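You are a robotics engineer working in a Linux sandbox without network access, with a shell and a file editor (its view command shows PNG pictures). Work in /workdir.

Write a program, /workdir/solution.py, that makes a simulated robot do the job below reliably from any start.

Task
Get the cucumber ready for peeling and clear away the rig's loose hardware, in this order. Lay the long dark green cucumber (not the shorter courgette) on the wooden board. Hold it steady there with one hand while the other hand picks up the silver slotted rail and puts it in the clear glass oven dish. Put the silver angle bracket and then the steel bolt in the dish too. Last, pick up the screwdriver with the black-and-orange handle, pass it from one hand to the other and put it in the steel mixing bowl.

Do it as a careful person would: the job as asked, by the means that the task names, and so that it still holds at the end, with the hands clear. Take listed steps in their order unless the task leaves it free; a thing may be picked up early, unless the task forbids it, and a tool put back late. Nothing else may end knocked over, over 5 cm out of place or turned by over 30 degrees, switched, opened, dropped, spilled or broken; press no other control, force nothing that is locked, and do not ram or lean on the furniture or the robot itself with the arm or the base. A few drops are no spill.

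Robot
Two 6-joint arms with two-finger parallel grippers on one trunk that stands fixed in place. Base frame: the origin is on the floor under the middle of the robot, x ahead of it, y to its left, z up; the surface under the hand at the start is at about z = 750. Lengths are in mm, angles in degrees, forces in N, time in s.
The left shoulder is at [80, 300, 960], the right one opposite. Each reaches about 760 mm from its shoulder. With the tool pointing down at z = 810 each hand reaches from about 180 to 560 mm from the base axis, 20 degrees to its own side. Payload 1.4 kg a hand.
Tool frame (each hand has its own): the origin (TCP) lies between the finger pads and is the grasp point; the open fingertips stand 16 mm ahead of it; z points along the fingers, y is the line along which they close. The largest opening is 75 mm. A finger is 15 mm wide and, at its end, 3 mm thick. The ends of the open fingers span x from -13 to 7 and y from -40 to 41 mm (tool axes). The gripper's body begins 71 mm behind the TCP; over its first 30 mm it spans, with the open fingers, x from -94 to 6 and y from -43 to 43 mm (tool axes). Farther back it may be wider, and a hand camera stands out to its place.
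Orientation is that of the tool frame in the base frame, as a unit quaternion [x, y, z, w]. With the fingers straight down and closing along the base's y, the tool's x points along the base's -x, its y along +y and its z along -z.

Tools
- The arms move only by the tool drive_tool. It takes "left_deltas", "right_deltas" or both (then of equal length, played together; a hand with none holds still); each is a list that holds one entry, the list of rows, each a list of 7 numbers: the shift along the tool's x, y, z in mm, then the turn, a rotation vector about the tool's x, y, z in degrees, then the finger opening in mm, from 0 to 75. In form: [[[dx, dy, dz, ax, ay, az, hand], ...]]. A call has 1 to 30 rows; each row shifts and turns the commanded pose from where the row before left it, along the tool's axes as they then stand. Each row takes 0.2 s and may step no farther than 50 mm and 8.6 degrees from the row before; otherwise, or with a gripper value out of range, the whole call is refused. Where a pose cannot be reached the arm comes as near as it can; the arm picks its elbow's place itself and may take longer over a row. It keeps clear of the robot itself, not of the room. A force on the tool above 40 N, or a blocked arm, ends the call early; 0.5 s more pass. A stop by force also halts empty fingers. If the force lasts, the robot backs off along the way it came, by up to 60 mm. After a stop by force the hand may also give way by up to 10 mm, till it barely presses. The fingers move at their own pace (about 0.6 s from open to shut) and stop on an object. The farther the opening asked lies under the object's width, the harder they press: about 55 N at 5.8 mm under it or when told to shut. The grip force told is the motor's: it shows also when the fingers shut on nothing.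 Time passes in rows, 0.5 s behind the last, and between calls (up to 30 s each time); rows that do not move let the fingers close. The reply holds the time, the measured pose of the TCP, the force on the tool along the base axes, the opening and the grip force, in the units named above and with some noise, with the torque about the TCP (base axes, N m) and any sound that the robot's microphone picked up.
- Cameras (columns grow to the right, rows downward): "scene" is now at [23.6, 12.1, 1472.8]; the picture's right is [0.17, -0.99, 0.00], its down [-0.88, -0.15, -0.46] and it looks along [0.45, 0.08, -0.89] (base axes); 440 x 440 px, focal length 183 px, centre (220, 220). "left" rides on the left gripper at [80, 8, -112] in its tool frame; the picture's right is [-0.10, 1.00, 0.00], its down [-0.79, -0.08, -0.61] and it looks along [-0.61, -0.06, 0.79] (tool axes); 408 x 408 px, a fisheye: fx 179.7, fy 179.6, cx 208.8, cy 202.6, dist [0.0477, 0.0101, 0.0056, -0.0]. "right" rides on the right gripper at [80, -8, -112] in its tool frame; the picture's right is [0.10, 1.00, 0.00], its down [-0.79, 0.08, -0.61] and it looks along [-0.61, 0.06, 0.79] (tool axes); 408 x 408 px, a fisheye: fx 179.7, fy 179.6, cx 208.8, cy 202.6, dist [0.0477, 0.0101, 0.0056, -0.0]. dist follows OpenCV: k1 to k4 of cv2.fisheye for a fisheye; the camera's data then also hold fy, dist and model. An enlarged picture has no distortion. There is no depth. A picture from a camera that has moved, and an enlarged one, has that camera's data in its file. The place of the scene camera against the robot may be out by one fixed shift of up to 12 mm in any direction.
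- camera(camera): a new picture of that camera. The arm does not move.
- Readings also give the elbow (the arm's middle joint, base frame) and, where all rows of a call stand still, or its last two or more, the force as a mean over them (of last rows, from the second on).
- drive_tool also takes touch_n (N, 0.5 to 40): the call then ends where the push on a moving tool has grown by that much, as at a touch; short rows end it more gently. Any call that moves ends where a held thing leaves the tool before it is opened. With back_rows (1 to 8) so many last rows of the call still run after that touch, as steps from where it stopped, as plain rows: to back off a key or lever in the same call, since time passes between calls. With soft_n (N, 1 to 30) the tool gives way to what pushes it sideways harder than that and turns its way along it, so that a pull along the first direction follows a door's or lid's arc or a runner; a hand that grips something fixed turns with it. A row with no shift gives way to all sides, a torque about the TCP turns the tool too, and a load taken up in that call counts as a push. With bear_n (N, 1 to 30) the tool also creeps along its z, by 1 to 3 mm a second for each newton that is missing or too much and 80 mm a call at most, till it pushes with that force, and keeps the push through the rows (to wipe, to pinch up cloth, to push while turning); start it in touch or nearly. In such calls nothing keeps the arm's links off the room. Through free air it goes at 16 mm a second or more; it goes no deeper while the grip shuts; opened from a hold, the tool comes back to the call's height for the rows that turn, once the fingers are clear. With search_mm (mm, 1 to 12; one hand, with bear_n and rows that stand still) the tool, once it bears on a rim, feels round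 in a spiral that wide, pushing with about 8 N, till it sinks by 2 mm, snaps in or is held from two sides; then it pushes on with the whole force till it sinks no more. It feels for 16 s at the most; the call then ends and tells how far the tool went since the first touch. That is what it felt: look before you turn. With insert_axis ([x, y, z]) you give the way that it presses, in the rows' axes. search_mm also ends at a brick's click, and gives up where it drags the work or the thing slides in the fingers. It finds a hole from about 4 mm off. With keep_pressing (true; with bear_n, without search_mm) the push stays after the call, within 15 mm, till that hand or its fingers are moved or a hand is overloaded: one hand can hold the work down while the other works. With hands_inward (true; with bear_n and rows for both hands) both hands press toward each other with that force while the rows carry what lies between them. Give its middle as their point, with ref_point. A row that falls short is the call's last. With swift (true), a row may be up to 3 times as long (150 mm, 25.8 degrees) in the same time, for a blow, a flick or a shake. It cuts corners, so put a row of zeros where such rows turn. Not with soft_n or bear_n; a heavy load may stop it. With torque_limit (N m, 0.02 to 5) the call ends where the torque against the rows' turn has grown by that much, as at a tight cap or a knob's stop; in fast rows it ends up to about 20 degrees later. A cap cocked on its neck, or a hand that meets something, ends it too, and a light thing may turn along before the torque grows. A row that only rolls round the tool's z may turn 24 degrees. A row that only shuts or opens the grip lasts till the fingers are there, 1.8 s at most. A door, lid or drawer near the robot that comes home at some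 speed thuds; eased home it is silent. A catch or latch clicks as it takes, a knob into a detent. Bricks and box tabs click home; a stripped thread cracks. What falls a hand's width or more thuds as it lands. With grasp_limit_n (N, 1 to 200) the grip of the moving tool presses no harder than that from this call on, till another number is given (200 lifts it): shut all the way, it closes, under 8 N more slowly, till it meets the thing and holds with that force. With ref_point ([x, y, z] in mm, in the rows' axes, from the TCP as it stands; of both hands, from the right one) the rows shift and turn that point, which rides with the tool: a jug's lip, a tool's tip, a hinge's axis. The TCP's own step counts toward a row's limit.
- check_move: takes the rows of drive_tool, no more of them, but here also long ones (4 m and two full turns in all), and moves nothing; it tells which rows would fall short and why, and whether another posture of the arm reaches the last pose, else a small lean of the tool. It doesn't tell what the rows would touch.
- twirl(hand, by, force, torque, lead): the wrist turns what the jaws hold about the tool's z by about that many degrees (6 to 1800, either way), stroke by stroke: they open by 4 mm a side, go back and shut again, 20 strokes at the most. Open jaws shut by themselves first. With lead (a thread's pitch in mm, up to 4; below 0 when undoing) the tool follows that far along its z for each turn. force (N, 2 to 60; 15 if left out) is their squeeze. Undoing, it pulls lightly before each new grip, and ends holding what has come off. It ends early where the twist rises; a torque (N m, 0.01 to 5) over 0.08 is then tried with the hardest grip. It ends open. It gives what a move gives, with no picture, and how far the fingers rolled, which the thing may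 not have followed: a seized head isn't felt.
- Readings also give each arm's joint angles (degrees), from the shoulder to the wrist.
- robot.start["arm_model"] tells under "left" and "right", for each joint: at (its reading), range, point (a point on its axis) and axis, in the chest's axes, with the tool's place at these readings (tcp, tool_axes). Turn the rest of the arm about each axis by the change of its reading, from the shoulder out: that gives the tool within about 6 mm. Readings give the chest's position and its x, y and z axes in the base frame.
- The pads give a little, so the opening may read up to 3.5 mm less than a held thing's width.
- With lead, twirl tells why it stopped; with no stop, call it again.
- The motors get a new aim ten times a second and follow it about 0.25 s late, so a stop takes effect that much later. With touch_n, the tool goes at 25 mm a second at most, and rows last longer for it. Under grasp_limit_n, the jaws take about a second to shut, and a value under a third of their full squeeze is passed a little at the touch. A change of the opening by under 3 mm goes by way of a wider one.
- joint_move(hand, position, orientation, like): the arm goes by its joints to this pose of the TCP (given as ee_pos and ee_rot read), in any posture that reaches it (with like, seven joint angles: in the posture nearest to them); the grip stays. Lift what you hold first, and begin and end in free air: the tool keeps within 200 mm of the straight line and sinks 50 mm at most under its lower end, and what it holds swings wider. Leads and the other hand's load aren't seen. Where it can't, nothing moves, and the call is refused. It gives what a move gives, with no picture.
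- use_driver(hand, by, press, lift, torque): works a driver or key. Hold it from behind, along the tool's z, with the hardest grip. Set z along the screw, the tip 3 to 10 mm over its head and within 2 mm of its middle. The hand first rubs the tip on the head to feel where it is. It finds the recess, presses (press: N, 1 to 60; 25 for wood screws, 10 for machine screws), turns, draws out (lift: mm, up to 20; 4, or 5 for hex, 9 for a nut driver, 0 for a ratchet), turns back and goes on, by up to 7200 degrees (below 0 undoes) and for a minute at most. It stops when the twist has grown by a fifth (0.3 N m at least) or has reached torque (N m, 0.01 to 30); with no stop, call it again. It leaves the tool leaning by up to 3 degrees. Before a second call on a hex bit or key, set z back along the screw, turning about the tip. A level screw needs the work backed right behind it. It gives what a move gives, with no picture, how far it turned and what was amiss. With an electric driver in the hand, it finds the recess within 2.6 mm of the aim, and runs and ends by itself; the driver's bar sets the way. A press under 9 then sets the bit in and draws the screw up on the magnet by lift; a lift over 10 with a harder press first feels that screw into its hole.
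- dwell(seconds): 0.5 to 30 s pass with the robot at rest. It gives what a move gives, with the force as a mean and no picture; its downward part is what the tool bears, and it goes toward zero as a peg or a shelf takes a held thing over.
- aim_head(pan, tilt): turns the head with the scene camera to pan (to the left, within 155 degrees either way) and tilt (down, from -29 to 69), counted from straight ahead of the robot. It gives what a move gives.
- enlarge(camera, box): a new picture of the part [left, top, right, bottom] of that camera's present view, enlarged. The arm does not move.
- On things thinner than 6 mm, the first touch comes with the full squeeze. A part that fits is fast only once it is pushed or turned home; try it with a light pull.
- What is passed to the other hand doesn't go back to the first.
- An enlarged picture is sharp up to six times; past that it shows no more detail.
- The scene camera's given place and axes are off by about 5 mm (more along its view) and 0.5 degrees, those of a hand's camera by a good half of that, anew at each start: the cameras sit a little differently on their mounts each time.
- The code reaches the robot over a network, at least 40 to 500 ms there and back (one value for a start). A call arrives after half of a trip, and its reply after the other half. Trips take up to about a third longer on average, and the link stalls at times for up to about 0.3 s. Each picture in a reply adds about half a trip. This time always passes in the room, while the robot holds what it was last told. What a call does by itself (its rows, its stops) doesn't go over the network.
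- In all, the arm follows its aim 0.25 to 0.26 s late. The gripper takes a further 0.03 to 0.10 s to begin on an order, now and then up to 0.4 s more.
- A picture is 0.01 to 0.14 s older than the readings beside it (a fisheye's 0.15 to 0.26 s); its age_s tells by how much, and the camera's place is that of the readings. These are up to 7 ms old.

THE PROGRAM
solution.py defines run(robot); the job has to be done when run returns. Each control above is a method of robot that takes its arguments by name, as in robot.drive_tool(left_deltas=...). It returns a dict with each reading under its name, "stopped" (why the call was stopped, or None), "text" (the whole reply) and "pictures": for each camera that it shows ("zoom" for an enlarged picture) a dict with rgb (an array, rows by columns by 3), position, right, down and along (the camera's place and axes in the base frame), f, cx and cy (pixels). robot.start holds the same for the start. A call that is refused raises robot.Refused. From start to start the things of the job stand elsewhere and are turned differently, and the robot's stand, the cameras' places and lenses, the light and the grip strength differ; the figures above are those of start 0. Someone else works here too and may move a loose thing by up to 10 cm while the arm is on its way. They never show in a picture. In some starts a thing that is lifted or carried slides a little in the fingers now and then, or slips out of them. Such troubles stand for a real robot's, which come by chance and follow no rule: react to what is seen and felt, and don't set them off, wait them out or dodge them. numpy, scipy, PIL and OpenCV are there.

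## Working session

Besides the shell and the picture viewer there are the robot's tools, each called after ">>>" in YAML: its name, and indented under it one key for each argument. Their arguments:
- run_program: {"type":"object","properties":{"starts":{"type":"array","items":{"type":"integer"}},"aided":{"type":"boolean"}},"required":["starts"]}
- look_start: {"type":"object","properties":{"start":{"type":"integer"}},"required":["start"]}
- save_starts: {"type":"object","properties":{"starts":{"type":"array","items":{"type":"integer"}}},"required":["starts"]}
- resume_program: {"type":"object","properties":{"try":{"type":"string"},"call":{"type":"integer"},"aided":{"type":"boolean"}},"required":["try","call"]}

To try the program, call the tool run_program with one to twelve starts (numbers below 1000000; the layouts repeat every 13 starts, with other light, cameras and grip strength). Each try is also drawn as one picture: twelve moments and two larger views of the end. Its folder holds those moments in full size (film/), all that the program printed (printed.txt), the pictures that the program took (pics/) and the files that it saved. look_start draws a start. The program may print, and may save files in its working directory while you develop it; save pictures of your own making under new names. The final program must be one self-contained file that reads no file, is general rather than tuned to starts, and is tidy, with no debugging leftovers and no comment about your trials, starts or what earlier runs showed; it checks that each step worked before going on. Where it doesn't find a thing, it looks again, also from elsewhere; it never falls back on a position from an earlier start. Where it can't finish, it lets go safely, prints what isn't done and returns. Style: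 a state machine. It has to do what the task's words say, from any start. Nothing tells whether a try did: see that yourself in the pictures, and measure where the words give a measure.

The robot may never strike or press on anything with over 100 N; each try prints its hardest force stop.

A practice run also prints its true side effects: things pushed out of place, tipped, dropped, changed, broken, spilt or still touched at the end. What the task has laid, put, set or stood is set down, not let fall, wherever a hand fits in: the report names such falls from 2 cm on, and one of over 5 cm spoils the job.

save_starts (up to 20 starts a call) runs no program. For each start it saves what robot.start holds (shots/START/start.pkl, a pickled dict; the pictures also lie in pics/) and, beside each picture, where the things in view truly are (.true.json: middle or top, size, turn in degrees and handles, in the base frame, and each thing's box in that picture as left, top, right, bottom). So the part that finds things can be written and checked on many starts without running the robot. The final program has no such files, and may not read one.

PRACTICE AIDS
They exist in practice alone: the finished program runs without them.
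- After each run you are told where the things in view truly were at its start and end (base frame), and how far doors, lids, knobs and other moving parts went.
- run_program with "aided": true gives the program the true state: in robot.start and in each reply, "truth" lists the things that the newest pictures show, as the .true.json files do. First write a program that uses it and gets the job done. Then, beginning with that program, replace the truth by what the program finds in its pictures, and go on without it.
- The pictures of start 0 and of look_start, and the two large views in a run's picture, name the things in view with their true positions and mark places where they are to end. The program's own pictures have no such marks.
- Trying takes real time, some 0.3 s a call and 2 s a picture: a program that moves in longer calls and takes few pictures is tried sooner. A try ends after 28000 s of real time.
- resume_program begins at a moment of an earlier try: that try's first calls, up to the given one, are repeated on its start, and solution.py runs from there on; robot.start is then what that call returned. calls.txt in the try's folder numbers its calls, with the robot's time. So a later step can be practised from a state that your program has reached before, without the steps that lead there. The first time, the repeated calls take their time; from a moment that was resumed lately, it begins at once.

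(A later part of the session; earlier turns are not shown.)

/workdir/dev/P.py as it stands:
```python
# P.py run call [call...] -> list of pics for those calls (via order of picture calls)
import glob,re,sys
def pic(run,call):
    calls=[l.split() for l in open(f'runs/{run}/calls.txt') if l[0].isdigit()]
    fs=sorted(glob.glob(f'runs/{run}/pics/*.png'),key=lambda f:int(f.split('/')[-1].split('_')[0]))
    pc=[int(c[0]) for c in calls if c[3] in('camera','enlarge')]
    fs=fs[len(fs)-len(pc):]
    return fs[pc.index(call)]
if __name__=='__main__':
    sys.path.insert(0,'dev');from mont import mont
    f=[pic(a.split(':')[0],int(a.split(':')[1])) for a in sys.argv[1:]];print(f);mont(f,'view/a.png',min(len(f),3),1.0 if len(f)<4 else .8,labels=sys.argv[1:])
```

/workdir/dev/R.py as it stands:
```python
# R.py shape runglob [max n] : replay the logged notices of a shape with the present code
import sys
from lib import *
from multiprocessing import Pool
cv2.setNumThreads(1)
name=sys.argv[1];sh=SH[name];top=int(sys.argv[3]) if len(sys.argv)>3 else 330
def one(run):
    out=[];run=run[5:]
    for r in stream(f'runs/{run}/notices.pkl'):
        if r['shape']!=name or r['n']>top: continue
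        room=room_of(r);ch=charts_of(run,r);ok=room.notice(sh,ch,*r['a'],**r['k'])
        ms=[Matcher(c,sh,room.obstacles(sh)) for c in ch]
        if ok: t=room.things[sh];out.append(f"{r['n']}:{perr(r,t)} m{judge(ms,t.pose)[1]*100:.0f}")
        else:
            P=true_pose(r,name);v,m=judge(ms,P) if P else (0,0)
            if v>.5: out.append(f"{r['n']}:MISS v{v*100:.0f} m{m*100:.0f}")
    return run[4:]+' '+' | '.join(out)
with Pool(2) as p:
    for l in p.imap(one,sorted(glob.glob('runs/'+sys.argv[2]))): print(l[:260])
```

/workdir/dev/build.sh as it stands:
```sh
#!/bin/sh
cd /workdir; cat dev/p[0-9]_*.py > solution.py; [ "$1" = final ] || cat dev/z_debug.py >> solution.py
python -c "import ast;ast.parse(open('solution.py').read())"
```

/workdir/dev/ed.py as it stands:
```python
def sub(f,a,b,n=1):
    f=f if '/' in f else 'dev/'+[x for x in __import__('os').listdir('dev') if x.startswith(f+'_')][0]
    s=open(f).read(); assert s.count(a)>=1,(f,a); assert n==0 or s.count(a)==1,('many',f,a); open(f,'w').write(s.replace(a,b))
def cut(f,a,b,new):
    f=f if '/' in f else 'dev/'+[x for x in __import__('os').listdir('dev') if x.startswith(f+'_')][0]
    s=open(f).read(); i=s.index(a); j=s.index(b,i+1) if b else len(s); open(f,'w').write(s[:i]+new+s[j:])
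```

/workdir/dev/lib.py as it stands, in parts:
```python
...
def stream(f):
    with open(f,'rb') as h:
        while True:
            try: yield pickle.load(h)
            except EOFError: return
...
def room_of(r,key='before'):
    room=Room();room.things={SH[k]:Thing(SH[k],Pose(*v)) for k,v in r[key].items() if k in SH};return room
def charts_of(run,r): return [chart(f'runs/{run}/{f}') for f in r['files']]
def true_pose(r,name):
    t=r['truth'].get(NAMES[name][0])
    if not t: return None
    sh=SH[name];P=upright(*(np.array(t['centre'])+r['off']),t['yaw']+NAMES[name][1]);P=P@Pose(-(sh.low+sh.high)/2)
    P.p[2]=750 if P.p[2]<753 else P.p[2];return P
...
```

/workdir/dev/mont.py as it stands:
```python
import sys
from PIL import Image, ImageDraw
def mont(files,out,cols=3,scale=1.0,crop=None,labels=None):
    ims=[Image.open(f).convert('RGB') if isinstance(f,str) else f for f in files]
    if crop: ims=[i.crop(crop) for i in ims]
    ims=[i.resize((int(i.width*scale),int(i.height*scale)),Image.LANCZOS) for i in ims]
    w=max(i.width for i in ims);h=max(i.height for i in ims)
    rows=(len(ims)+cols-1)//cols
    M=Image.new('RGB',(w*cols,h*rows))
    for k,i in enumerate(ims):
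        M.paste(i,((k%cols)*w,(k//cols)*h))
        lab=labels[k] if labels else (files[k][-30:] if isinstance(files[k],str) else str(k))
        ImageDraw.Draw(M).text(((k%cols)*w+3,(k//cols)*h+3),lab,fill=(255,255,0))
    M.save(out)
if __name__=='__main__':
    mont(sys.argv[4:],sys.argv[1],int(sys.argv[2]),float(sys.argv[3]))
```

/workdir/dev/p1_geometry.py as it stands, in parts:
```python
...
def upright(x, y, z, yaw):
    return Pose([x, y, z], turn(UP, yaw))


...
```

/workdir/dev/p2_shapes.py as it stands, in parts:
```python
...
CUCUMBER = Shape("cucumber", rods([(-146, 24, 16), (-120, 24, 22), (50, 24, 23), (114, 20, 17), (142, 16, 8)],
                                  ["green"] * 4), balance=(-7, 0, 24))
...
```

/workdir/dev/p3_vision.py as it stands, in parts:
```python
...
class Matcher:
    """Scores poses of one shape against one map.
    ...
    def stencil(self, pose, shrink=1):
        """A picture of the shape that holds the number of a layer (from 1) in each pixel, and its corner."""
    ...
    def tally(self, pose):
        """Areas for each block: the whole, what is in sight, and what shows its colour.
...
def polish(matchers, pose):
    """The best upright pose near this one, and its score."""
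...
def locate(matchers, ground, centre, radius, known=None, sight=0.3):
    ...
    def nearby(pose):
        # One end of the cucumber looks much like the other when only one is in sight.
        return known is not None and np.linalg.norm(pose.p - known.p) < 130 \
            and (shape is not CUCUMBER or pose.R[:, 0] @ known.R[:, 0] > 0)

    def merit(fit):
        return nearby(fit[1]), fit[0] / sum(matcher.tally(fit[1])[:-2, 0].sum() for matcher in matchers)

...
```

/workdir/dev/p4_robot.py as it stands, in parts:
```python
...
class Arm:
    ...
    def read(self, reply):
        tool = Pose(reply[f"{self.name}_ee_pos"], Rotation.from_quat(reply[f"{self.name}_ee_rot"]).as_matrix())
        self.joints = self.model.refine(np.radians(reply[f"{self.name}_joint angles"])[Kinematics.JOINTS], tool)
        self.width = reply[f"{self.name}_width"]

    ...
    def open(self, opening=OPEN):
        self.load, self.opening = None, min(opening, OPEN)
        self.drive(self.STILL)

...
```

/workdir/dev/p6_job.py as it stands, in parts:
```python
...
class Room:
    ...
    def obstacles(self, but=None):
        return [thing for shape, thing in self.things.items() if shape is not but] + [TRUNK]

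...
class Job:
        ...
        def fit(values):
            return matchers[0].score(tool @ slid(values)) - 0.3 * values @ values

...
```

```bash
cd /workdir && python - <<'E'
exec(open('dev/ed.py').read())
sub('p3','''fit[0] / sum(matcher.tally(fit[1])[:-2, 0].sum() for matcher in matchers)''','''fit[0] / sum(np.count_nonzero(matcher.stencil(fit[1])[0]) for matcher in matchers)''')
E
for s in bracket rail; do OMP_NUM_THREADS=1 python dev/R.py $s '01[01]*' 135 | cut -c1-110; done; OMP_NUM_THREADS=1 python dev/R.py cucumber '01[01]*' 70| cut -c1-130
```

```text
start1 13:0,1,0 m92 | 73:0,0,0 m92 | 114:1,0,-0 m94 | 130:1,0,0 m91
start2 13:0,-3,179 m92 | 54:-1,4,179 m79 | 78:-0,-2,0 m91 | 115:1,1,-0 m95
start3 13:-0,-0,0 m95 | 73:-1,-1,2 m94 | 119:-0,-0,1 m91
start4 13:0,-0,0 m96 | 76:-0,-0,-1 m95 | 81:-1,-0,0 m95 | 124:1,-1,0 m91
start5 13:-0,-0,0 m96 | 77:-2,2,1 m92 | 120:-1,-1,1 m93
start6 13:0,-0,0 m97 | 71:1,2,2 m96 | 109:-0,0,1 m92
start10 13:-0,-0,0 m95 | 76:-7,2,0 m96 | 119:0,-0,1 m93
start11 13:0,0,0 m96 | 78:-1,1,0 m96 | 115:-0,1,1 m91
start12 13:1,-0,0 m97 | 75:-2,-0,0 m97 | 117:1,-0,0 m96
start7 13:0,0,0 m97 | 71:-1,0,0 m95 | 115:1,1,0 m90
start8 13:0,-1,0 m95 | 71:MISS v54 m95 | 124:-0,-1,0 m95
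start9 13:0,0,0 m96 | 102:2,-1,0 m98
start1 13:1,-1,0 m98 | 53:2,-1,0 m88 | 73:1,-0,0 m97 | 105:1,-0,0 m98
start2 13:2,0,0 m97 | 78:2,2,0 m91 | 108:0,-0,1 m95
start3 13:1,-0,0 m99 | 73:2,-1,0 m95 | 110:-3,-1,-1 m90
start4 13:0,-0,0 m96 | 76:3,1,0 m97 | 81:0,0,0 m99 | 113:1,-1,0 m97
start5 13:1,-0,0 m99 | 77:-1,3,0 m96 | 113:1,0,-1 m96
start6 13:1,-0,0 m98 | 71:2,3,0 m96 | 102:-2,-1,1 m97
start10 13:2,0,0 m98 | 76:-6,2,0 m95 | 110:2,-0,0 m98
start11 13:1,0,0 m96 | 78:-0,2,-1 m99 | 108:1,-1,0 m95
start12 13:2,-1,0 m98 | 75:-1,0,0 m100 | 108:1,0,-0 m97
start7 13:1,0,0 m97 | 71:2,1,0 m96 | 107:-1,2,-0 m91
start8 13:1,-1,0 m98 | 76:1,2,0 m94 | 113:-1,-0,0 m95
start9 13:1,-0,0 m94 | 102:4,-1,0 m98 | 133:1,-1,-0 m99
start1 13:1,0,0 m93 | 13:2,-2,1 m92 | 17:0,-0,1 m94 | 49:-1,1,1 m96 | 53:-1,1,1 m96
start2 13:MISS v93 m88 | 13:3,1,0 m94 | 13:2,-0,0 m92 | 21:5,1,0 m94 | 51:-35,-0,180 m85 | 54:-33,-0,-180 m88
start3 13:0,1,0 m94 | 13:-2,0,-0 m94 | 17:-0,0,-1 m95 | 49:0,1,0 m96 | 52:0,1,0 m96
start4 13:-0,0,0 m94 | 13:2,-1,0 m92 | 17:4,0,0 m93 | 49:-34,-0,180 m90 | 53:-35,-0,180 m88
start5 13:0,0,-0 m93 | 13:1,1,0 m89 | 17:1,-0,0 m92 | 49:-5,2,1 m96 | 53:-5,1,1 m94
start6 13:MISS v79 m89 | 13:-8,-3,0 m93 | 13:-7,-1,0 m91 | 17:-0,1,0 m95 | 48:1,2,0 m93 | 51:1,2,0 m93
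start10 13:-1,-0,0 m89 | 13:-1,-0,0 m90 | 21:3,-0,0 m96 | 52:2,0,-0 m97 | 55:2,0,-0 m97
start11 13:-0,0,-0 m91 | 13:1,0,0 m91 | 20:1,1,0 m95 | 53:-1,1,-0 m97 | 57:1,-0,-0 m96
start12 13:-13,-0,-180 m87 | 13:1,2,-0 m87 | 20:4,1,1 m94 | 51:3,2,-1 m97 | 55:4,1,-0 m97
start7 13:-3,-0,0 m91 | 13:-2,-2,-0 m90 | 17:5,0,-0 m92 | 48:2,0,-0 m95 | 51:2,1,-0 m95
start8 13:1,1,0 m93 | 13:2,3,-0 m91 | 17:-1,2,-0 m93 | 48:-0,0,-0 m96 | 52:-1,0,-0 m96
start9 13:1,0,0 m94 | 13:0,0,0 m93 | 21:6,-1,0 m91 | 56:-32,-0,180 m84 | 60:-32,1,180 m84
```

```bash
cd /workdir && cat > dev/d3.py <<'E'
from lib import *
for run in sorted(glob.glob('runs/01[01]_start*')):
    run=run[5:];out=[]
    for r in stream(f'runs/{run}/notices.pkl'):
        if r['shape']=='cucumber' and r['n']<70:
            P=true_pose(r,'cucumber');room=room_of(r);ms=[Matcher(ch,CUCUMBER,room.obstacles(CUCUMBER)) for ch in charts_of(run,r)]
            a=polish(ms,P);b=max((polish(ms,P@upright(x,0,0,180)) for x in(-25,0,25)),key=lambda f:f[0])
            ar=lambda f:sum(np.count_nonzero(m.stencil(f[1])[0]) for m in ms)
            seen=lambda f:sum(m.tally(f[1])[:-2,1].sum() for m in ms)
            out.append(f"{r['n']}: {a[0]/b[0]:.3f} {a[0]/ar(a)/b[0]*ar(b):.2f} {a[0]/seen(a)/b[0]*seen(b):.2f}")
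    print(run[4:],' | '.join(out))
E
OMP_NUM_THREADS=1 python dev/d3.py
```

```text
start1 13: 1.077 1.10 1.10 | 13: 1.058 1.07 1.07 | 17: 1.030 1.08 1.03 | 49: 1.026 1.08 1.02 | 53: 1.028 1.09 1.03
start2 13: 1.051 1.07 1.03 | 13: 1.055 1.06 1.06 | 13: 1.049 1.06 1.05 | 21: 1.010 0.95 1.00 | 51: 1.015 0.96 1.02 | 54: 1.015 0.96 1.01
start3 13: 1.081 1.10 1.10 | 13: 1.084 1.10 1.10 | 17: 1.068 1.11 1.10 | 49: 1.067 1.11 1.09 | 52: 1.067 1.10 1.09
start4 13: 1.073 1.10 1.10 | 13: 1.057 1.06 1.06 | 17: 1.000 0.93 0.99 | 49: 1.004 0.94 0.99 | 53: 1.006 0.94 1.00
start5 13: 1.084 1.12 1.12 | 13: 1.069 1.09 1.09 | 17: 1.020 1.08 1.02 | 49: 1.015 1.08 1.03 | 53: 1.013 1.09 1.02
start6 13: 0.984 1.00 0.95 | 13: 1.021 1.04 1.02 | 13: 1.025 1.05 1.04 | 17: 1.060 1.10 1.09 | 48: 1.063 1.11 1.09 | 51: 1.062 1.11 1.09
start10 13: 1.087 1.11 1.10 | 13: 1.070 1.08 1.07 | 21: 1.058 1.01 1.01 | 52: 1.063 1.02 1.01 | 55: 1.062 1.01 1.01
start11 13: 1.077 1.10 1.10 | 13: 1.073 1.08 1.08 | 20: 1.015 1.07 1.02 | 53: 1.026 1.08 1.02 | 57: 1.024 1.08 1.02
start12 13: 1.082 1.05 1.10 | 13: 1.079 1.06 1.10 | 20: 1.033 0.97 1.01 | 51: 1.021 0.96 1.00 | 55: 1.031 0.97 1.01
start7 13: 1.073 1.09 1.09 | 13: 1.056 1.06 1.06 | 17: 1.040 0.99 0.99 | 48: 1.063 1.02 1.02 | 51: 1.065 1.02 1.02
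start8 13: 1.074 1.06 1.07 | 13: 1.062 1.06 1.06 | 17: 1.020 1.07 1.01 | 48: 1.025 1.08 1.02 | 52: 1.026 1.08 1.02
start9 13: 1.091 1.09 1.09 | 13: 1.070 1.05 1.07 | 21: 1.010 0.93 1.00 | 56: 1.017 0.96 1.02 | 60: 1.016 0.96 1.02
```

```bash
cd /workdir && python - <<'E'
exec(open('dev/ed.py').read())
sub('p3','''        # One end of the cucumber looks much like the other when only one is in sight.
        return known is not None and np.linalg.norm(pose.p - known.p) < 130 \\
            and (shape is not CUCUMBER or pose.R[:, 0] @ known.R[:, 0] > 0)
''','''        return known is not None and np.linalg.norm(pose.p - known.p) < 130
''')
sub('p3','''        return nearby(fit[1]), fit[0] / sum(np.count_nonzero(matcher.stencil(fit[1])[0]) for matcher in matchers)
''','''        """The score against the room that the shape takes up in the maps there, whichever way it faces."""
        score, pose = fit
        return nearby(pose), score / sum(np.count_nonzero(matcher.stencil(pose @ upright(0, 0, 0, yaw))[0])
                                         for matcher in matchers for yaw in (0, 180))
''')
E
for s in bracket ; do OMP_NUM_THREADS=1 python dev/R.py $s '01[01]*' 135 | cut -c1-110; done; OMP_NUM_THREADS=1 python dev/R.py cucumber '01[01]*' 70| cut -c1-130;  OMP_NUM_THREADS=1 python dev/R.py screwdriver '01[01]*' 230| cut -c1-130
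```

```text
start1 13:0,1,0 m92 | 73:0,0,0 m92 | 114:1,0,-0 m94 | 130:1,0,0 m91
start2 13:1,1,1 m94 | 54:-0,-1,2 m94 | 78:-0,-2,0 m91 | 115:1,1,-0 m95
start3 13:-0,-0,0 m95 | 73:-1,-1,2 m94 | 119:-0,-0,1 m91
start4 13:0,-0,0 m96 | 76:-0,-0,-1 m95 | 81:-1,-0,0 m95 | 124:1,-1,0 m91
start5 13:-0,-0,0 m96 | 77:-2,2,1 m92 | 120:-1,-1,1 m93
start6 13:0,-0,0 m97 | 71:1,2,2 m96 | 109:-0,0,1 m92
start10 13:-0,-0,0 m95 | 76:-7,2,0 m96 | 119:0,-0,1 m93
start11 13:0,0,0 m96 | 78:-1,1,0 m96 | 115:-0,1,1 m91
start12 13:1,-0,0 m97 | 75:-2,-0,0 m97 | 117:1,-0,0 m96
start7 13:0,0,0 m97 | 71:-1,0,0 m95 | 115:1,1,0 m90
start8 13:0,-1,0 m95 | 71:MISS v54 m95 | 124:-0,-1,0 m95
start9 13:0,0,0 m96 | 102:2,-1,0 m98
start1 13:1,0,0 m93 | 13:2,-2,1 m92 | 17:0,-0,1 m94 | 49:-1,1,1 m96 | 53:-1,1,1 m96
start2 13:MISS v93 m88 | 13:3,1,0 m94 | 13:2,0,0 m92 | 21:5,1,0 m94 | 51:-35,-0,180 m85 | 54:-33,-0,-180 m88
start3 13:0,1,0 m94 | 13:-2,0,-0 m94 | 17:-0,0,-1 m95 | 49:0,1,0 m96 | 52:0,1,0 m96
start4 13:-0,0,0 m94 | 13:2,-1,0 m92 | 17:4,0,0 m93 | 49:-34,-0,180 m90 | 53:-35,-0,180 m88
start5 13:0,0,-0 m93 | 13:1,1,0 m89 | 17:1,-0,0 m92 | 49:-5,2,1 m96 | 53:-5,1,1 m94
start6 13:MISS v79 m89 | 13:-8,-3,0 m93 | 13:-7,-1,0 m91 | 17:-0,1,0 m95 | 48:1,2,0 m93 | 51:1,2,0 m93
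start10 13:-1,-0,0 m89 | 13:0,0,0 m90 | 21:3,-0,0 m96 | 52:2,0,-0 m97 | 55:2,0,-0 m97
start11 13:-0,0,-0 m91 | 13:1,0,0 m91 | 20:1,1,0 m95 | 53:-1,1,-0 m97 | 57:1,-0,-0 m96
start12 13:-13,-0,-180 m87 | 13:1,2,-0 m87 | 20:4,1,1 m94 | 51:3,2,-1 m97 | 55:4,1,-0 m97
start7 13:-3,-0,0 m91 | 13:-2,-2,-0 m90 | 17:5,0,-0 m92 | 48:2,0,-0 m95 | 51:2,1,-0 m95
start8 13:1,1,0 m93 | 13:2,3,-0 m91 | 17:-1,2,-0 m93 | 48:-0,0,-0 m96 | 52:-1,0,-0 m96
start9 13:1,0,0 m94 | 13:0,0,0 m93 | 21:6,-1,0 m91 | 56:-32,-0,180 m84 | 60:-32,1,180 m84
start1 13:0,1,1 m82
start2 13:-1,-1,-1 m86 | 191:0,0,-1 m85
start3 13:-0,-0,-1 m86 | 219:0,-0,-1 m84
start4 13:-1,-1,-2 m84 | 81:-2,-1,-1 m77 | 198:-0,0,-0 m85
start5 13:-0,0,0 m88 | 77:-4,2,-0 m78 | 120:-2,-0,-1 m78 | 219:-1,-1,-1 m85
start6 13:-0,-0,-0 m86 | 71:-1,4,1 m81 | 109:-3,1,-1 m85 | 188:-1,-0,0 m88 | 192:0,-1,-1 m82
start10 13:-1,-1,-2 m84 | 76:6,-6,-1 m80 | 119:-1,-1,-1 m85 | 198:1,-0,-1 m83
start11 13:-0,1,-0 m84 | 78:-4,2,-0 m72 | 115:-2,-0,-0 m77 | 190:-1,-0,-1 m88
start12 13:-0,0,-0 m86 | 75:-5,1,0 m82 | 117:1,1,0 m77
start7 13:-0,1,-0 m85 | 71:-1,-2,-2 m71 | 115:0,1,-0 m76
start8 13:-1,-1,-1 m80 | 124:-1,-1,-1 m79
start9 13:1,1,1 m79 | 102:1,0,1 m79 | 142:1,0,0 m77 | 219:-0,0,1 m86
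```

```bash
cd /workdir && dev/build.sh && grep -n "TROUBLE" runs/010_start4/log.txt; awk '/== PLACE screwdriver/{f=1} f{print}' runs/010_start4/log.txt | grep -v "route\|notice" | sed 's/ [0-9]*s cpu[0-9]*\]/]/; s/  */ /g; s/\. / /g' | cut -c1-130 | head -32
```

```text
238:[247 371s cpu39] !! TROUBLE something is in the way of the screwdriver
[233] == PLACE screwdriver
[236] left travel [699 137 931.] lean55 yaw-82 err [-2.2 0.1 -9 ] q [ 11 56 50 23 67 -42.]
[237] left look [0 0 0.] [0 0 0.] held err [ 9 2 10.] yaw -3 tilt 144/45
[238] set_down [699 137 823.] lean55 yaw-82 low 762.9
[239] left glide [699 137 931.] err [ 0.1 -0.9 7.6] 0.9 F [9.8, -1.0, -0.3]
[240] left glide [699 137 931.] err [ 1 -0.5 5.8] 0.6 F [0.6, 0.6, -0.1]
[241] left glide [700 137 927.] err [-0.6 0.6 -6.7] 0.6 F [0.5, 0.2, 0.1]
[242] left glide [700 137 917.] err [-0.8 1.1 -3.3] 0.3 F [-3.7, 2.0, -3.3]
[243] left glide [700 137 907.] err [ 2.8 -0.9 3.3] 0.6 F [-6.0, 2.7, -1.2]
[244] left glide [700 137 896.] err [-1.1 0.6 -3.8] 0.5 F [2.3, -0.7, -0.4]
[245] left glide [700 137 886.] err [ 0.4 -0.6 4.2] 0.4 F [0.8, 0.4, 0.2]
[246] left glide [700 136 885.] err [ 0.5 -0.3 4.5] 0.2 F [1.4, -0.2, 1.3]
[246] left feel [699 137 835.] left 54.6 err [ 1.4 -1.1 54.6]
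[247] left glide [700 136 920.] err [-0.2 0.5 -6.2] 0.2 F [2.0, -0.1, -3.0]
[247] !! TROUBLE something is in the way of the screwdriver
[247] == RECOVER screwdriver
[247] right travel [ 230 -450 950.] lean0 yaw-0 err [ 2 0.8 -4.1] q [-33 2 111 71 90 -35.]
[247] == PLACE screwdriver
[248] left travel [699 137 931.] lean55 yaw-82 err [-1.6 -0.2 1 ] q [ 11 55 50 22 67 -42.]
[249] left look [0 0 0.] [0 0 0.] held err [ 9 3 10.] yaw -3 tilt 144/46
[250] set_down [699 137 823.] lean55 yaw-82 low 762.9
[251] left glide [698 137 922.] err [ 1.1 -0.3 4.8] 0.3 F [0.8, -0.2, 1.4]
[253] left glide [698 137 911.] err [-0.9 0.5 -3.9] 0.2 F [-2.5, 0.7, -1.4]
[254] left glide [698 137 900.] err [ 1.1 -1.2 6.7] 0.6 F [-0.9, 0.5, 0.8]
[261] left glide [699 137 835.] err [ 1.2 -0.1 2.9] 0.5 F [-2.5, 0.5, 1.1]
[261] left feel [699 137 835.] left 0.0 err [ 1.2 -0.1 2.9]
[262] left glide [699 137 835.] err [-0.2 0.7 0.9] 0.3 F [-7.1, 1.4, 0.7]
[263] left glide [699 137 821.] err [ 4 -1.9 10.1] 1.3 F [-3.3, 0.6, 1.9]
[264] left grip 40 -> 40.5 0.0
[265] left glide [703 135 847.] err [-0.5 -0.2 -8.2] 0.6 F [1.3, 0.1, -2.6]
[266] left glide [703 135 932.] err [-2.3 0.7 4.8] 0.3 F [-0.7, 0.3, -1.6]
[267] left grip 75 -> 75.0 0.1
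```

>>> run_program:
  starts: [7,12,13,14,15,16,17,18,19,20]
  aided: true

```text
start 7: the program ran to its end; ended at 480 s after 267 calls; force stops 0; side effects: none; picture: runs/012_start7/film.png
truly, at the start (base frame, mm): cucumber middle [298.0, 344.0, 774.0], turned 125.0 degrees; board top [324.0, 35.0, 772.0], turned -174.0 degrees; slotted rail middle [431.0, -222.0, 760.0], turned 90.0 degrees; oven dish middle [653.0, -283.0, 780.0], turned -87.0 degrees; angle bracket middle [430.0, -253.0, 770.0], turned 90.0 degrees; bolt middle [415.0, -150.0, 759.0], turned 6.0 degrees; cross screwdriver middle [400.0, -330.0, 765.0], turned -180.0 degrees; steel mixing bowl middle [660.0, 200.0, 800.0], turned 90.0 degrees; bottle gourd middle [332.0, -502.0, 794.0], turned 151.0 degrees; wooden board middle [324.0, 35.0, 761.0], turned -174.0 degrees; produce tray middle [690.0, 435.0, 759.0], turned -179.0 degrees; courgette middle [700.0, 395.0, 776.0], turned 178.0 degrees; sizing gauge middle [300.0, 630.0, 868.0], turned 90.0 degrees; aubergine middle [690.0, 475.0, 794.0], turned -177.0 degrees; gauge plunger middle [300.0, 630.0, 1057.0], slid to -0.0 (shut 0.0, open 123.0)
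truly, at the end (base frame, mm): cucumber middle [324.0, 35.0, 796.0], turned -175.0 degrees; board top [324.0, 35.0, 772.0], turned -174.0 degrees; slotted rail middle [657.0, -289.0, 766.0], turned -168.0 degrees; oven dish middle [653.0, -283.0, 780.0], turned -87.0 degrees; angle bracket middle [618.0, -300.0, 776.0], turned 25.0 degrees; cross screwdriver middle [664.0, 242.0, 813.0], turned 109.0 degrees; steel mixing bowl middle [662.0, 200.0, 800.0], turned 92.0 degrees; bottle gourd middle [332.0, -502.0, 794.0], turned 151.0 degrees; gauge plunger middle [300.0, 630.0, 1057.0], slid to -0.0 (shut 0.0, open 123.0); sizing gauge middle [300.0, 630.0, 868.0], turned 90.0 degrees; wooden board middle [324.0, 35.0, 761.0], turned -174.0 degrees
truly, parts that move: gauge plunger slides from 0 (shut) to 123 (open) mm: -0 at the start, -0 to -0 on the way, -0 at the end
The job is done.

start 12: the program ran to its end; ended at 418 s after 264 calls; force stops 0; side effects: none; picture: runs/012_start12/film.png
truly, at the start (base frame, mm): cucumber middle [401.0, 317.0, 774.0], turned -102.0 degrees; board top [420.0, 20.0, 772.0], turned 180.0 degrees; slotted rail middle [431.0, -222.0, 760.0], turned 90.0 degrees; oven dish middle [630.0, -250.0, 780.0], turned 90.0 degrees; angle bracket middle [430.0, -253.0, 770.0], turned 90.0 degrees; bolt middle [297.0, -162.0, 759.0], turned 70.0 degrees; cross screwdriver middle [400.0, -330.0, 765.0], turned -180.0 degrees; steel mixing bowl middle [660.0, 200.0, 800.0], turned 90.0 degrees; bottle gourd middle [332.0, -502.0, 794.0], turned 151.0 degrees; wooden board middle [420.0, 20.0, 761.0], turned 180.0 degrees; produce tray middle [690.0, 435.0, 759.0], turned -179.0 degrees; courgette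 middle [700.0, 395.0, 776.0], turned 178.0 degrees; sizing gauge middle [300.0, 630.0, 868.0], turned 90.0 degrees; aubergine middle [690.0, 475.0, 794.0], turned -177.0 degrees; gauge plunger middle [300.0, 630.0, 1057.0], slid to -0.0 (shut 0.0, open 123.0)
truly, at the end (base frame, mm): cucumber middle [423.0, 21.0, 796.0], turned 180.0 degrees; board top [420.0, 20.0, 772.0], turned 180.0 degrees; slotted rail middle [644.0, -228.0, 766.0], turned 160.0 degrees; oven dish middle [630.0, -250.0, 780.0], turned 90.0 degrees; angle bracket middle [579.0, -239.0, 776.0], turned -1.0 degrees; cross screwdriver middle [673.0, 247.0, 817.0], turned 101.0 degrees; steel mixing bowl middle [660.0, 200.0, 800.0], turned 90.0 degrees; bottle gourd middle [332.0, -502.0, 794.0], turned 151.0 degrees; sizing gauge middle [300.0, 630.0, 868.0], turned 90.0 degrees; wooden board middle [420.0, 20.0, 761.0], turned 180.0 degrees
truly, parts that move: gauge plunger slides from 0 (shut) to 123 (open) mm: -0 at the start, -0 to -0 on the way, -0 at the end; gauge power key slides from 0 (shut) to 2 (open) mm: -0 at the start, -0 to -0 on the way, -0 at the end
The job is done.

start 13: the program ran to its end; ended at 411 s after 268 calls; force stops 0; side effects: none; picture: runs/012_start13/film.png
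truly, at the start (base frame, mm): cucumber middle [330.0, 365.0, 774.0], turned 39.0 degrees; board top [470.0, 20.0, 772.0], turned 180.0 degrees; slotted rail middle [481.0, -222.0, 760.0], turned 90.0 degrees; oven dish middle [680.0, -266.0, 780.0], turned 96.0 degrees; angle bracket middle [480.0, -253.0, 770.0], turned 90.0 degrees; bolt middle [341.0, -147.0, 759.0], turned -145.0 degrees; cross screwdriver middle [450.0, -330.0, 765.0], turned -180.0 degrees; steel mixing bowl middle [710.0, 200.0, 800.0], turned 90.0 degrees; bottle gourd middle [382.0, -502.0, 794.0], turned 151.0 degrees; wooden board middle [470.0, 20.0, 761.0], turned 180.0 degrees; sizing gauge middle [350.0, 630.0, 868.0], turned 90.0 degrees; gauge plunger middle [350.0, 630.0, 1057.0], slid to -0.0 (shut 0.0, open 123.0); produce tray middle [740.0, 435.0, 759.0], turned -179.0 degrees; courgette middle [750.0, 395.0, 776.0], turned 178.0 degrees; aubergine middle [740.0, 475.0, 794.0], turned -177.0 degrees
truly, at the end (base frame, mm): cucumber middle [468.0, 17.0, 796.0], turned 0.0 degrees; board top [470.0, 20.0, 772.0], turned 180.0 degrees; slotted rail middle [709.0, -273.0, 766.0], turned 23.0 degrees; oven dish middle [680.0, -266.0, 780.0], turned 95.0 degrees; angle bracket middle [655.0, -305.0, 776.0], turned 94.0 degrees; cross screwdriver middle [733.0, 170.0, 813.0], turned -49.0 degrees; steel mixing bowl middle [710.0, 200.0, 800.0], turned 90.0 degrees; bottle gourd middle [382.0, -502.0, 794.0], turned 151.0 degrees; gauge plunger middle [350.0, 630.0, 1057.0], slid to -0.0 (shut 0.0, open 123.0); sizing gauge middle [350.0, 630.0, 868.0], turned 90.0 degrees; wooden board middle [470.0, 20.0, 761.0], turned 180.0 degrees
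truly, parts that move: gauge plunger slides from 0 (shut) to 123 (open) mm: -0 at the start, -0 to -0 on the way, -0 at the end
Setback: the right hand cannot get at the bolt.
The job is done.

start 14: the program ran to its end; ended at 403 s after 261 calls; force stops 0; side effects: none; picture: runs/012_start14/film.png
truly, at the start (base frame, mm): cucumber middle [264.0, 309.0, 774.0], turned 98.0 degrees; board top [420.0, 20.0, 772.0], turned 180.0 degrees; slotted rail middle [353.0, -141.0, 760.0], turned 86.0 degrees; oven dish middle [630.0, -250.0, 780.0], turned 90.0 degrees; angle bracket middle [307.0, -214.0, 770.0], turned -3.0 degrees; bolt middle [497.0, -152.0, 759.0], turned 4.0 degrees; cross screwdriver middle [326.0, -327.0, 765.0], turned -171.0 degrees; steel mixing bowl middle [660.0, 200.0, 800.0], turned 90.0 degrees; bottle gourd middle [332.0, -502.0, 794.0], turned 151.0 degrees; wooden board middle [420.0, 20.0, 761.0], turned 180.0 degrees; produce tray middle [690.0, 435.0, 759.0], turned -179.0 degrees; courgette middle [700.0, 395.0, 776.0], turned 178.0 degrees; sizing gauge middle [300.0, 630.0, 868.0], turned 90.0 degrees; aubergine middle [690.0, 475.0, 794.0], turned -177.0 degrees; gauge plunger middle [300.0, 630.0, 1057.0], slid to -0.0 (shut 0.0, open 123.0)
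truly, at the end (base frame, mm): cucumber middle [418.0, 18.0, 796.0], turned 0.0 degrees; board top [420.0, 20.0, 772.0], turned -180.0 degrees; slotted rail middle [626.0, -258.0, 766.0], turned 0.0 degrees; oven dish middle [630.0, -250.0, 780.0], turned 90.0 degrees; angle bracket middle [578.0, -248.0, 776.0], turned -1.0 degrees; bolt middle [688.0, -232.0, 764.0], turned -82.0 degrees; cross screwdriver middle [674.0, 247.0, 816.0], turned 103.0 degrees; steel mixing bowl middle [660.0, 200.0, 800.0], turned 90.0 degrees; bottle gourd middle [332.0, -502.0, 794.0], turned 151.0 degrees; gauge plunger middle [300.0, 630.0, 1057.0], slid to -0.0 (shut 0.0, open 123.0); sizing gauge middle [300.0, 630.0, 868.0], turned 90.0 degrees; wooden board middle [420.0, 20.0, 761.0], turned -180.0 degrees
truly, parts that move: gauge plunger slides from 0 (shut) to 123 (open) mm: -0 at the start, -0 to -0 on the way, -0 at the end
The job is done.

start 15: the program ran to its end; ended at 426 s after 276 calls; force stops 0; side effects: none; picture: runs/012_start15/film.png
truly, at the start (base frame, mm): cucumber middle [274.0, 394.0, 774.0], turned 123.0 degrees; board top [470.0, 70.0, 772.0], turned 180.0 degrees; slotted rail middle [481.0, -172.0, 760.0], turned 90.0 degrees; oven dish middle [679.0, -318.0, 780.0], turned -96.0 degrees; angle bracket middle [430.0, -107.0, 770.0], turned -45.0 degrees; bolt middle [532.0, -105.0, 759.0], turned 134.0 degrees; cross screwdriver middle [381.0, -275.0, 765.0], turned -5.0 degrees; steel mixing bowl middle [710.0, 250.0, 800.0], turned 90.0 degrees; bottle gourd middle [382.0, -452.0, 794.0], turned 151.0 degrees; wooden board middle [470.0, 70.0, 761.0], turned 180.0 degrees; sizing gauge middle [350.0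, 680.0, 868.0], turned 90.0 degrees; courgette middle [750.0, 445.0, 776.0], turned 178.0 degrees; produce tray middle [740.0, 485.0, 759.0], turned -179.0 degrees; gauge plunger middle [350.0, 680.0, 1057.0], slid to -0.0 (shut 0.0, open 123.0); aubergine middle [740.0, 525.0, 794.0], turned -177.0 degrees
truly, at the end (base frame, mm): cucumber middle [474.0, 68.0, 796.0], turned -180.0 degrees; board top [470.0, 70.0, 772.0], turned 180.0 degrees; slotted rail middle [686.0, -338.0, 766.0], turned 153.0 degrees; oven dish middle [679.0, -318.0, 780.0], turned -96.0 degrees; angle bracket middle [651.0, -295.0, 776.0], turned -6.0 degrees; bolt middle [719.0, -387.0, 765.0], turned -112.0 degrees; cross screwdriver middle [736.0, 225.0, 813.0], turned -50.0 degrees; steel mixing bowl middle [710.0, 250.0, 800.0], turned 90.0 degrees; bottle gourd middle [382.0, -452.0, 794.0], turned 151.0 degrees; gauge plunger middle [350.0, 680.0, 1057.0], slid to -0.0 (shut 0.0, open 123.0); wooden board middle [470.0, 70.0, 761.0], turned 180.0 degrees; sizing gauge middle [350.0, 680.0, 868.0], turned 90.0 degrees
truly, parts that move: gauge plunger slides from 0 (shut) to 123 (open) mm: -0 at the start, -0 to -0 on the way, -0 at the end
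The job is done.

start 16: the program ran to its end; ended at 391 s after 258 calls; force stops 0; side effects: none; picture: runs/012_start16/film.png
truly, at the start (base frame, mm): cucumber middle [361.0, 343.0, 774.0], turned -34.0 degrees; board top [379.0, 68.0, 772.0], turned -13.0 degrees; slotted rail middle [481.0, -222.0, 760.0], turned 90.0 degrees; oven dish middle [706.0, -195.0, 780.0], turned 92.0 degrees; angle bracket middle [523.0, -269.0, 770.0], turned 85.0 degrees; bolt middle [422.0, -170.0, 759.0], turned -51.0 degrees; cross screwdriver middle [340.0, -312.0, 765.0], turned 163.0 degrees; steel mixing bowl middle [710.0, 200.0, 800.0], turned 90.0 degrees; bottle gourd middle [382.0, -502.0, 794.0], turned 151.0 degrees; wooden board middle [379.0, 68.0, 761.0], turned -13.0 degrees; sizing gauge middle [350.0, 630.0, 868.0], turned 90.0 degrees; produce tray middle [740.0, 435.0, 759.0], turned -179.0 degrees; courgette middle [750.0, 395.0, 776.0], turned 178.0 degrees; aubergine middle [740.0, 475.0, 794.0], turned -177.0 degrees
truly, at the end (base frame, mm): cucumber middle [372.0, 70.0, 796.0], turned -12.0 degrees; board top [379.0, 68.0, 772.0], turned -13.0 degrees; slotted rail middle [726.0, -206.0, 766.0], turned 177.0 degrees; oven dish middle [706.0, -195.0, 780.0], turned 92.0 degrees; angle bracket middle [690.0, -191.0, 776.0], turned -7.0 degrees; cross screwdriver middle [726.0, 251.0, 817.0], turned 105.0 degrees; steel mixing bowl middle [710.0, 200.0, 800.0], turned 90.0 degrees; bottle gourd middle [382.0, -502.0, 794.0], turned 151.0 degrees; gauge plunger middle [350.0, 630.0, 1057.0], slid to -0.0 (shut 0.0, open 123.0); wooden board middle [379.0, 68.0, 761.0], turned -13.0 degrees; sizing gauge middle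 [350.0, 630.0, 868.0], turned 90.0 degrees
truly, parts that move: gauge plunger slides from 0 (shut) to 123 (open) mm: -0 at the start, -0 to -0 on the way, -0 at the end
The job is done.

start 17: the program ran to its end; ended at 383 s after 256 calls; force stops 0; side effects: none; picture: runs/012_start17/film.png
truly, at the start (base frame, mm): cucumber middle [264.0, 308.0, 774.0], turned 96.0 degrees; board top [470.0, -30.0, 772.0], turned 180.0 degrees; slotted rail middle [481.0, -272.0, 760.0], turned 90.0 degrees; oven dish middle [680.0, -300.0, 780.0], turned 90.0 degrees; angle bracket middle [480.0, -303.0, 770.0], turned 90.0 degrees; bolt middle [375.0, -209.0, 759.0], turned -132.0 degrees; cross screwdriver middle [371.0, -365.0, 765.0], turned -5.0 degrees; steel mixing bowl middle [710.0, 150.0, 800.0], turned 90.0 degrees; bottle gourd middle [382.0, -552.0, 794.0], turned 151.0 degrees; sizing gauge middle [350.0, 580.0, 868.0], turned 90.0 degrees; wooden board middle [470.0, -30.0, 761.0], turned 180.0 degrees; gauge plunger middle [350.0, 580.0, 1057.0], slid to -0.0 (shut 0.0, open 123.0); produce tray middle [740.0, 385.0, 759.0], turned -179.0 degrees; courgette middle [750.0, 345.0, 776.0], turned 178.0 degrees; aubergine middle [740.0, 425.0, 794.0], turned -177.0 degrees
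truly, at the end (base frame, mm): cucumber middle [473.0, -25.0, 796.0], turned -180.0 degrees; board top [470.0, -30.0, 772.0], turned -180.0 degrees; slotted rail middle [710.0, -285.0, 766.0], turned 176.0 degrees; oven dish middle [680.0, -300.0, 780.0], turned 90.0 degrees; angle bracket middle [651.0, -309.0, 776.0], turned 29.0 degrees; cross screwdriver middle [722.0, 116.0, 813.0], turned -78.0 degrees; steel mixing bowl middle [710.0, 150.0, 800.0], turned 90.0 degrees; bottle gourd middle [382.0, -552.0, 794.0], turned 151.0 degrees; gauge plunger middle [350.0, 580.0, 1057.0], slid to -0.0 (shut 0.0, open 123.0); sizing gauge middle [350.0, 580.0, 868.0], turned 90.0 degrees; wooden board middle [470.0, -30.0, 761.0], turned -180.0 degrees
truly, parts that move: gauge plunger slides from 0 (shut) to 123 (open) mm: -0 at the start, -0 to -0 on the way, -0 at the end
The job is done.

start 18: the program ran to its end; ended at 453 s after 300 calls; force stops 0; side effects: none; picture: runs/012_start18/film.png
truly, at the start (base frame, mm): cucumber middle [338.0, 263.0, 774.0], turned 41.0 degrees; board top [470.0, -30.0, 772.0], turned 180.0 degrees; slotted rail middle [481.0, -272.0, 760.0], turned 90.0 degrees; oven dish middle [664.0, -361.0, 780.0], turned 88.0 degrees; angle bracket middle [500.0, -321.0, 770.0], turned 82.0 degrees; bolt middle [422.0, -216.0, 759.0], turned -15.0 degrees; cross screwdriver middle [450.0, -380.0, 765.0], turned -180.0 degrees; steel mixing bowl middle [710.0, 150.0, 800.0], turned 90.0 degrees; bottle gourd middle [382.0, -552.0, 794.0], turned 151.0 degrees; sizing gauge middle [350.0, 580.0, 868.0], turned 90.0 degrees; wooden board middle [470.0, -30.0, 761.0], turned 180.0 degrees; produce tray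 middle [740.0, 385.0, 759.0], turned -179.0 degrees; courgette middle [750.0, 345.0, 776.0], turned 178.0 degrees; aubergine middle [740.0, 425.0, 794.0], turned -177.0 degrees
truly, at the end (base frame, mm): cucumber middle [467.0, -26.0, 796.0], turned 0.0 degrees; board top [470.0, -30.0, 772.0], turned 180.0 degrees; slotted rail middle [679.0, -370.0, 766.0], turned 15.0 degrees; oven dish middle [664.0, -361.0, 780.0], turned 88.0 degrees; angle bracket middle [632.0, -394.0, 776.0], turned 27.0 degrees; bolt middle [723.0, -376.0, 765.0], turned 59.0 degrees; cross screwdriver middle [710.0, 111.0, 813.0], turned -83.0 degrees; steel mixing bowl middle [710.0, 150.0, 800.0], turned 90.0 degrees; bottle gourd middle [382.0, -552.0, 794.0], turned 151.0 degrees; gauge plunger middle [350.0, 580.0, 1057.0], slid to -0.0 (shut 0.0, open 123.0); sizing gauge middle [350.0, 580.0, 868.0], turned 90.0 degrees; wooden board middle [470.0, -30.0, 761.0], turned 180.0 degrees
truly, parts that move: gauge plunger slides from 0 (shut) to 123 (open) mm: -0 at the start, -0 to -0 on the way, -0 at the end
Setback: the right hand cannot get at the screwdriver.
The job is done.

start 19: the program ran to its end; ended at 389 s after 273 calls; force stops 0; side effects: none; picture: runs/012_start19/film.png
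truly, at the start (base frame, mm): cucumber middle [302.0, 461.0, 774.0], turned -2.0 degrees; board top [307.0, 70.0, 772.0], turned 104.0 degrees; slotted rail middle [431.0, -172.0, 760.0], turned 90.0 degrees; oven dish middle [637.0, -224.0, 780.0], turned 81.0 degrees; angle bracket middle [430.0, -203.0, 770.0], turned 90.0 degrees; bolt middle [306.0, -169.0, 759.0], turned -154.0 degrees; cross screwdriver middle [406.0, -280.0, 765.0], turned 168.0 degrees; steel mixing bowl middle [660.0, 250.0, 800.0], turned 90.0 degrees; bottle gourd middle [332.0, -452.0, 794.0], turned 151.0 degrees; wooden board middle [307.0, 70.0, 761.0], turned 104.0 degrees; courgette middle [700.0, 445.0, 776.0], turned 178.0 degrees; produce tray middle [690.0, 485.0, 759.0], turned -179.0 degrees; aubergine middle [690.0, 525.0, 794.0], turned -177.0 degrees; sizing gauge middle [300.0, 680.0, 868.0], turned 90.0 degrees; gauge plunger middle [300.0, 680.0, 1057.0], slid to -0.0 (shut 0.0, open 123.0)
truly, at the end (base frame, mm): cucumber middle [305.0, 72.0, 796.0], turned -76.0 degrees; board top [307.0, 70.0, 772.0], turned 104.0 degrees; slotted rail middle [658.0, -217.0, 766.0], turned 150.0 degrees; oven dish middle [637.0, -224.0, 780.0], turned 81.0 degrees; angle bracket middle [613.0, -181.0, 776.0], turned 140.0 degrees; cross screwdriver middle [662.0, 290.0, 812.0], turned 107.0 degrees; steel mixing bowl middle [661.0, 249.0, 800.0], turned 91.0 degrees; bottle gourd middle [332.0, -452.0, 794.0], turned 151.0 degrees; wooden board middle [307.0, 70.0, 761.0], turned 104.0 degrees; sizing gauge middle [300.0, 680.0, 868.0], turned 90.0 degrees
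truly, parts that move: gauge plunger slides from 0 (shut) to 123 (open) mm: -0 at the start, -0 to -0 on the way, -0 at the end
The job is done.

start 20: the program ran to its end; ended at 432 s after 270 calls; force stops 0; side effects: none; picture: runs/012_start20/film.png
truly, at the start (base frame, mm): cucumber middle [298.0, 344.0, 774.0], turned 125.0 degrees; board top [324.0, 35.0, 772.0], turned -174.0 degrees; slotted rail middle [431.0, -222.0, 760.0], turned 90.0 degrees; oven dish middle [653.0, -283.0, 780.0], turned -87.0 degrees; angle bracket middle [430.0, -253.0, 770.0], turned 90.0 degrees; bolt middle [415.0, -150.0, 759.0], turned 6.0 degrees; cross screwdriver middle [400.0, -330.0, 765.0], turned -180.0 degrees; steel mixing bowl middle [660.0, 200.0, 800.0], turned 90.0 degrees; bottle gourd middle [332.0, -502.0, 794.0], turned 151.0 degrees; wooden board middle [324.0, 35.0, 761.0], turned -174.0 degrees; courgette middle [700.0, 395.0, 776.0], turned 178.0 degrees; produce tray middle [690.0, 435.0, 759.0], turned -179.0 degrees; sizing gauge middle [300.0, 630.0, 868.0], turned 90.0 degrees; aubergine middle [690.0, 475.0, 794.0], turned -177.0 degrees; gauge plunger middle [300.0, 630.0, 1057.0], slid to -0.0 (shut 0.0, open 123.0)
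truly, at the end (base frame, mm): cucumber middle [328.0, 34.0, 796.0], turned -175.0 degrees; board top [324.0, 35.0, 772.0], turned -174.0 degrees; slotted rail middle [650.0, -290.0, 766.0], turned -177.0 degrees; oven dish middle [653.0, -283.0, 780.0], turned -87.0 degrees; angle bracket middle [600.0, -274.0, 776.0], turned 1.0 degrees; cross screwdriver middle [665.0, 243.0, 813.0], turned 108.0 degrees; steel mixing bowl middle [661.0, 200.0, 800.0], turned 92.0 degrees; bottle gourd middle [332.0, -502.0, 794.0], turned 151.0 degrees; gauge plunger middle [300.0, 630.0, 1057.0], slid to -0.0 (shut 0.0, open 123.0); sizing gauge middle [300.0, 630.0, 868.0], turned 90.0 degrees; wooden board middle [324.0, 35.0, 761.0], turned -174.0 degrees
truly, parts that move: gauge plunger slides from 0 (shut) to 123 (open) mm: -0 at the start, -0 to -0 on the way, -0 at the end; gauge power key slides from 0 (shut) to 2 (open) mm: -0 at the start, -0 to -0 on the way, -0 at the end
The job is done.
```

```bash
cd /workdir
python dev/A.py 012 800; grep -H " tips True" runs/012*/log.txt | sed 's/runs.012_//; s/.log.txt:\[\([0-9]*\).*\] *\(left\|right\)/ \1 \2/; s/  */ /g; s/tips True//' | paste - -
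```

```text
012_start7 180:bolt held [2 8 5] yaw0 tilt31/31 | 227:scre slide [-2 0 -4 0 0 0] [-1 -0 2] yaw0 tilt60/60 | 247:scre held [-1 -4 13] yaw1 tilt138/45
012_start12 221:scre slide [-1.2 0 -7.6 0 1 0 ] [-1 -2 3] yaw0 tilt60/60 | 242:scre held [-0 -5 8] yaw3 tilt146/52 | 261:TRUTH moved cross screwdriver [666.0, 244.0, 812.0] -> [673.0, 247.0, 817.0] 101.0 83
012_start13 152:TRUTH moved bolt [341.0, -147.0, 759.0] -> [276.0, -173.0, 759.0] -146.0 0 | 159:!! TROUBLE the right hand cannot get at the bolt | 201:TRUTH moved bolt [669.0, -239.0, 774.0] -> [668.0, -240.0, 764.0] 106.0 60 | 231:scre slide [2.5 0 -6 0 0 0 ] [-3 1 2] yaw0 tilt67/60 | 251:scre held [3 7 7] yaw0 tilt143/48
012_start14 175:bolt descend [-5 -1 -0] yaw-180 tilt0/0 | 182:bolt held [-6 -1 0] yaw-179 tilt39/38 | 241:scre held [-0 -9 8] yaw0 tilt146/52
012_start15 20:cucuNONE | 239:scre slide [2.7 0 -6.6 -0 -0.5 -0 ] [-4 5 5] yaw-0 tilt75/60 | 243:scre slide [2 0 0 0 0 0] [-5 6 5] yaw-0 tilt75/60 | 259:scre held [0 5 12] yaw-3 tilt155/48 | 272:TRUTH moved cross screwdriver [728.0, 224.0, 815.0] -> [736.0, 225.0, 813.0] -50.0 114
012_start16 77:TRUTH moved angle bracket [523.0, -269.0, 770.0] -> [533.0, -326.0, 770.0] 86.0 0 | 78:TRUTH moved angle bracket [533.0, -326.0, 770.0] -> [537.0, -355.0, 770.0] 86.0 0 | 240:scre held [-0 -13 6] yaw3 tilt144/52 | 252:scre left feel [731 237 822] left 2.5 err [3.3 -1.5 2.5
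012_start17 216:scre slide [2.8 0 2.2 0 3.5 0 ] [-2 -0 1] yaw-1 tilt90/79 | 237:scre held [7 -2 8] yaw-4 tilt150/46
012_start18 164:TRUTH moved bolt [422.0, -216.0, 759.0] -> [359.0, -251.0, 759.0] -44.0 0 | 172:bolt descend [54 55 -0] yaw28 tilt0/0 | 231:!! TROUBLE the right hand cannot get at the screwdriver | 283:scre held [2 5 10] yaw3 tilt130/46
012_start19 20:cucuNONE | 199:TRUTH moved cross screwdriver [406.0, -280.0, 765.0] -> [347.0, -288.0, 765.0] 167.0 0 | 206:scre descend [-56 -21 1] yaw0 tilt0/0 | 254:scre held [1 -5 7] yaw1 tilt140/45 | 268:TRUTH moved steel mixing bowl [662.0, 256.0, 804.0] -> [661.0, 249.0, 800.0] 91.0 0
012_start20 250:scre held [-1 -5 9] yaw0 tilt139/45
start12 7 left  [ 79.3 4.3 -111.9]	start12 12 right  [ 81.1 -4.5 -113.6]
start13 7 left  [ 80.7 5.8 -109.1]	start13 12 right  [ 78.1 -11.7 -110.1]
start14 7 left  [ 75.1 6.2 -105.5]	start14 12 right  [ 73.7 -4.3 -108.2]
start15 7 left  [ 82.5 7.8 -112.6]	start15 12 right  [ 79.5 -7.4 -112.9]
start16 7 left  [ 81.8 6.9 -111.1]	start16 12 right  [ 83.1 -7.7 -112.9]
start17 7 left  [ 78. 3.1 -113. ]	start17 12 right  [ 78.9 -5.5 -109.6]
start18 7 left  [ 78.2 9. -108.3]	start18 12 right  [ 81.8 -7. -109.1]
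start19 7 left  [ 80.8 5.1 -109.7]	start19 12 right  [ 82.8 -6.6 -116.7]
start20 7 left  [ 78.5 6.1 -113.4]	start20 12 right  [ 80.6 -6.3 -113.3]
start7 7 left  [ 75.9 7.5 -108.2]	start7 12 right  [ 80.5 -7.3 -111.7]
```

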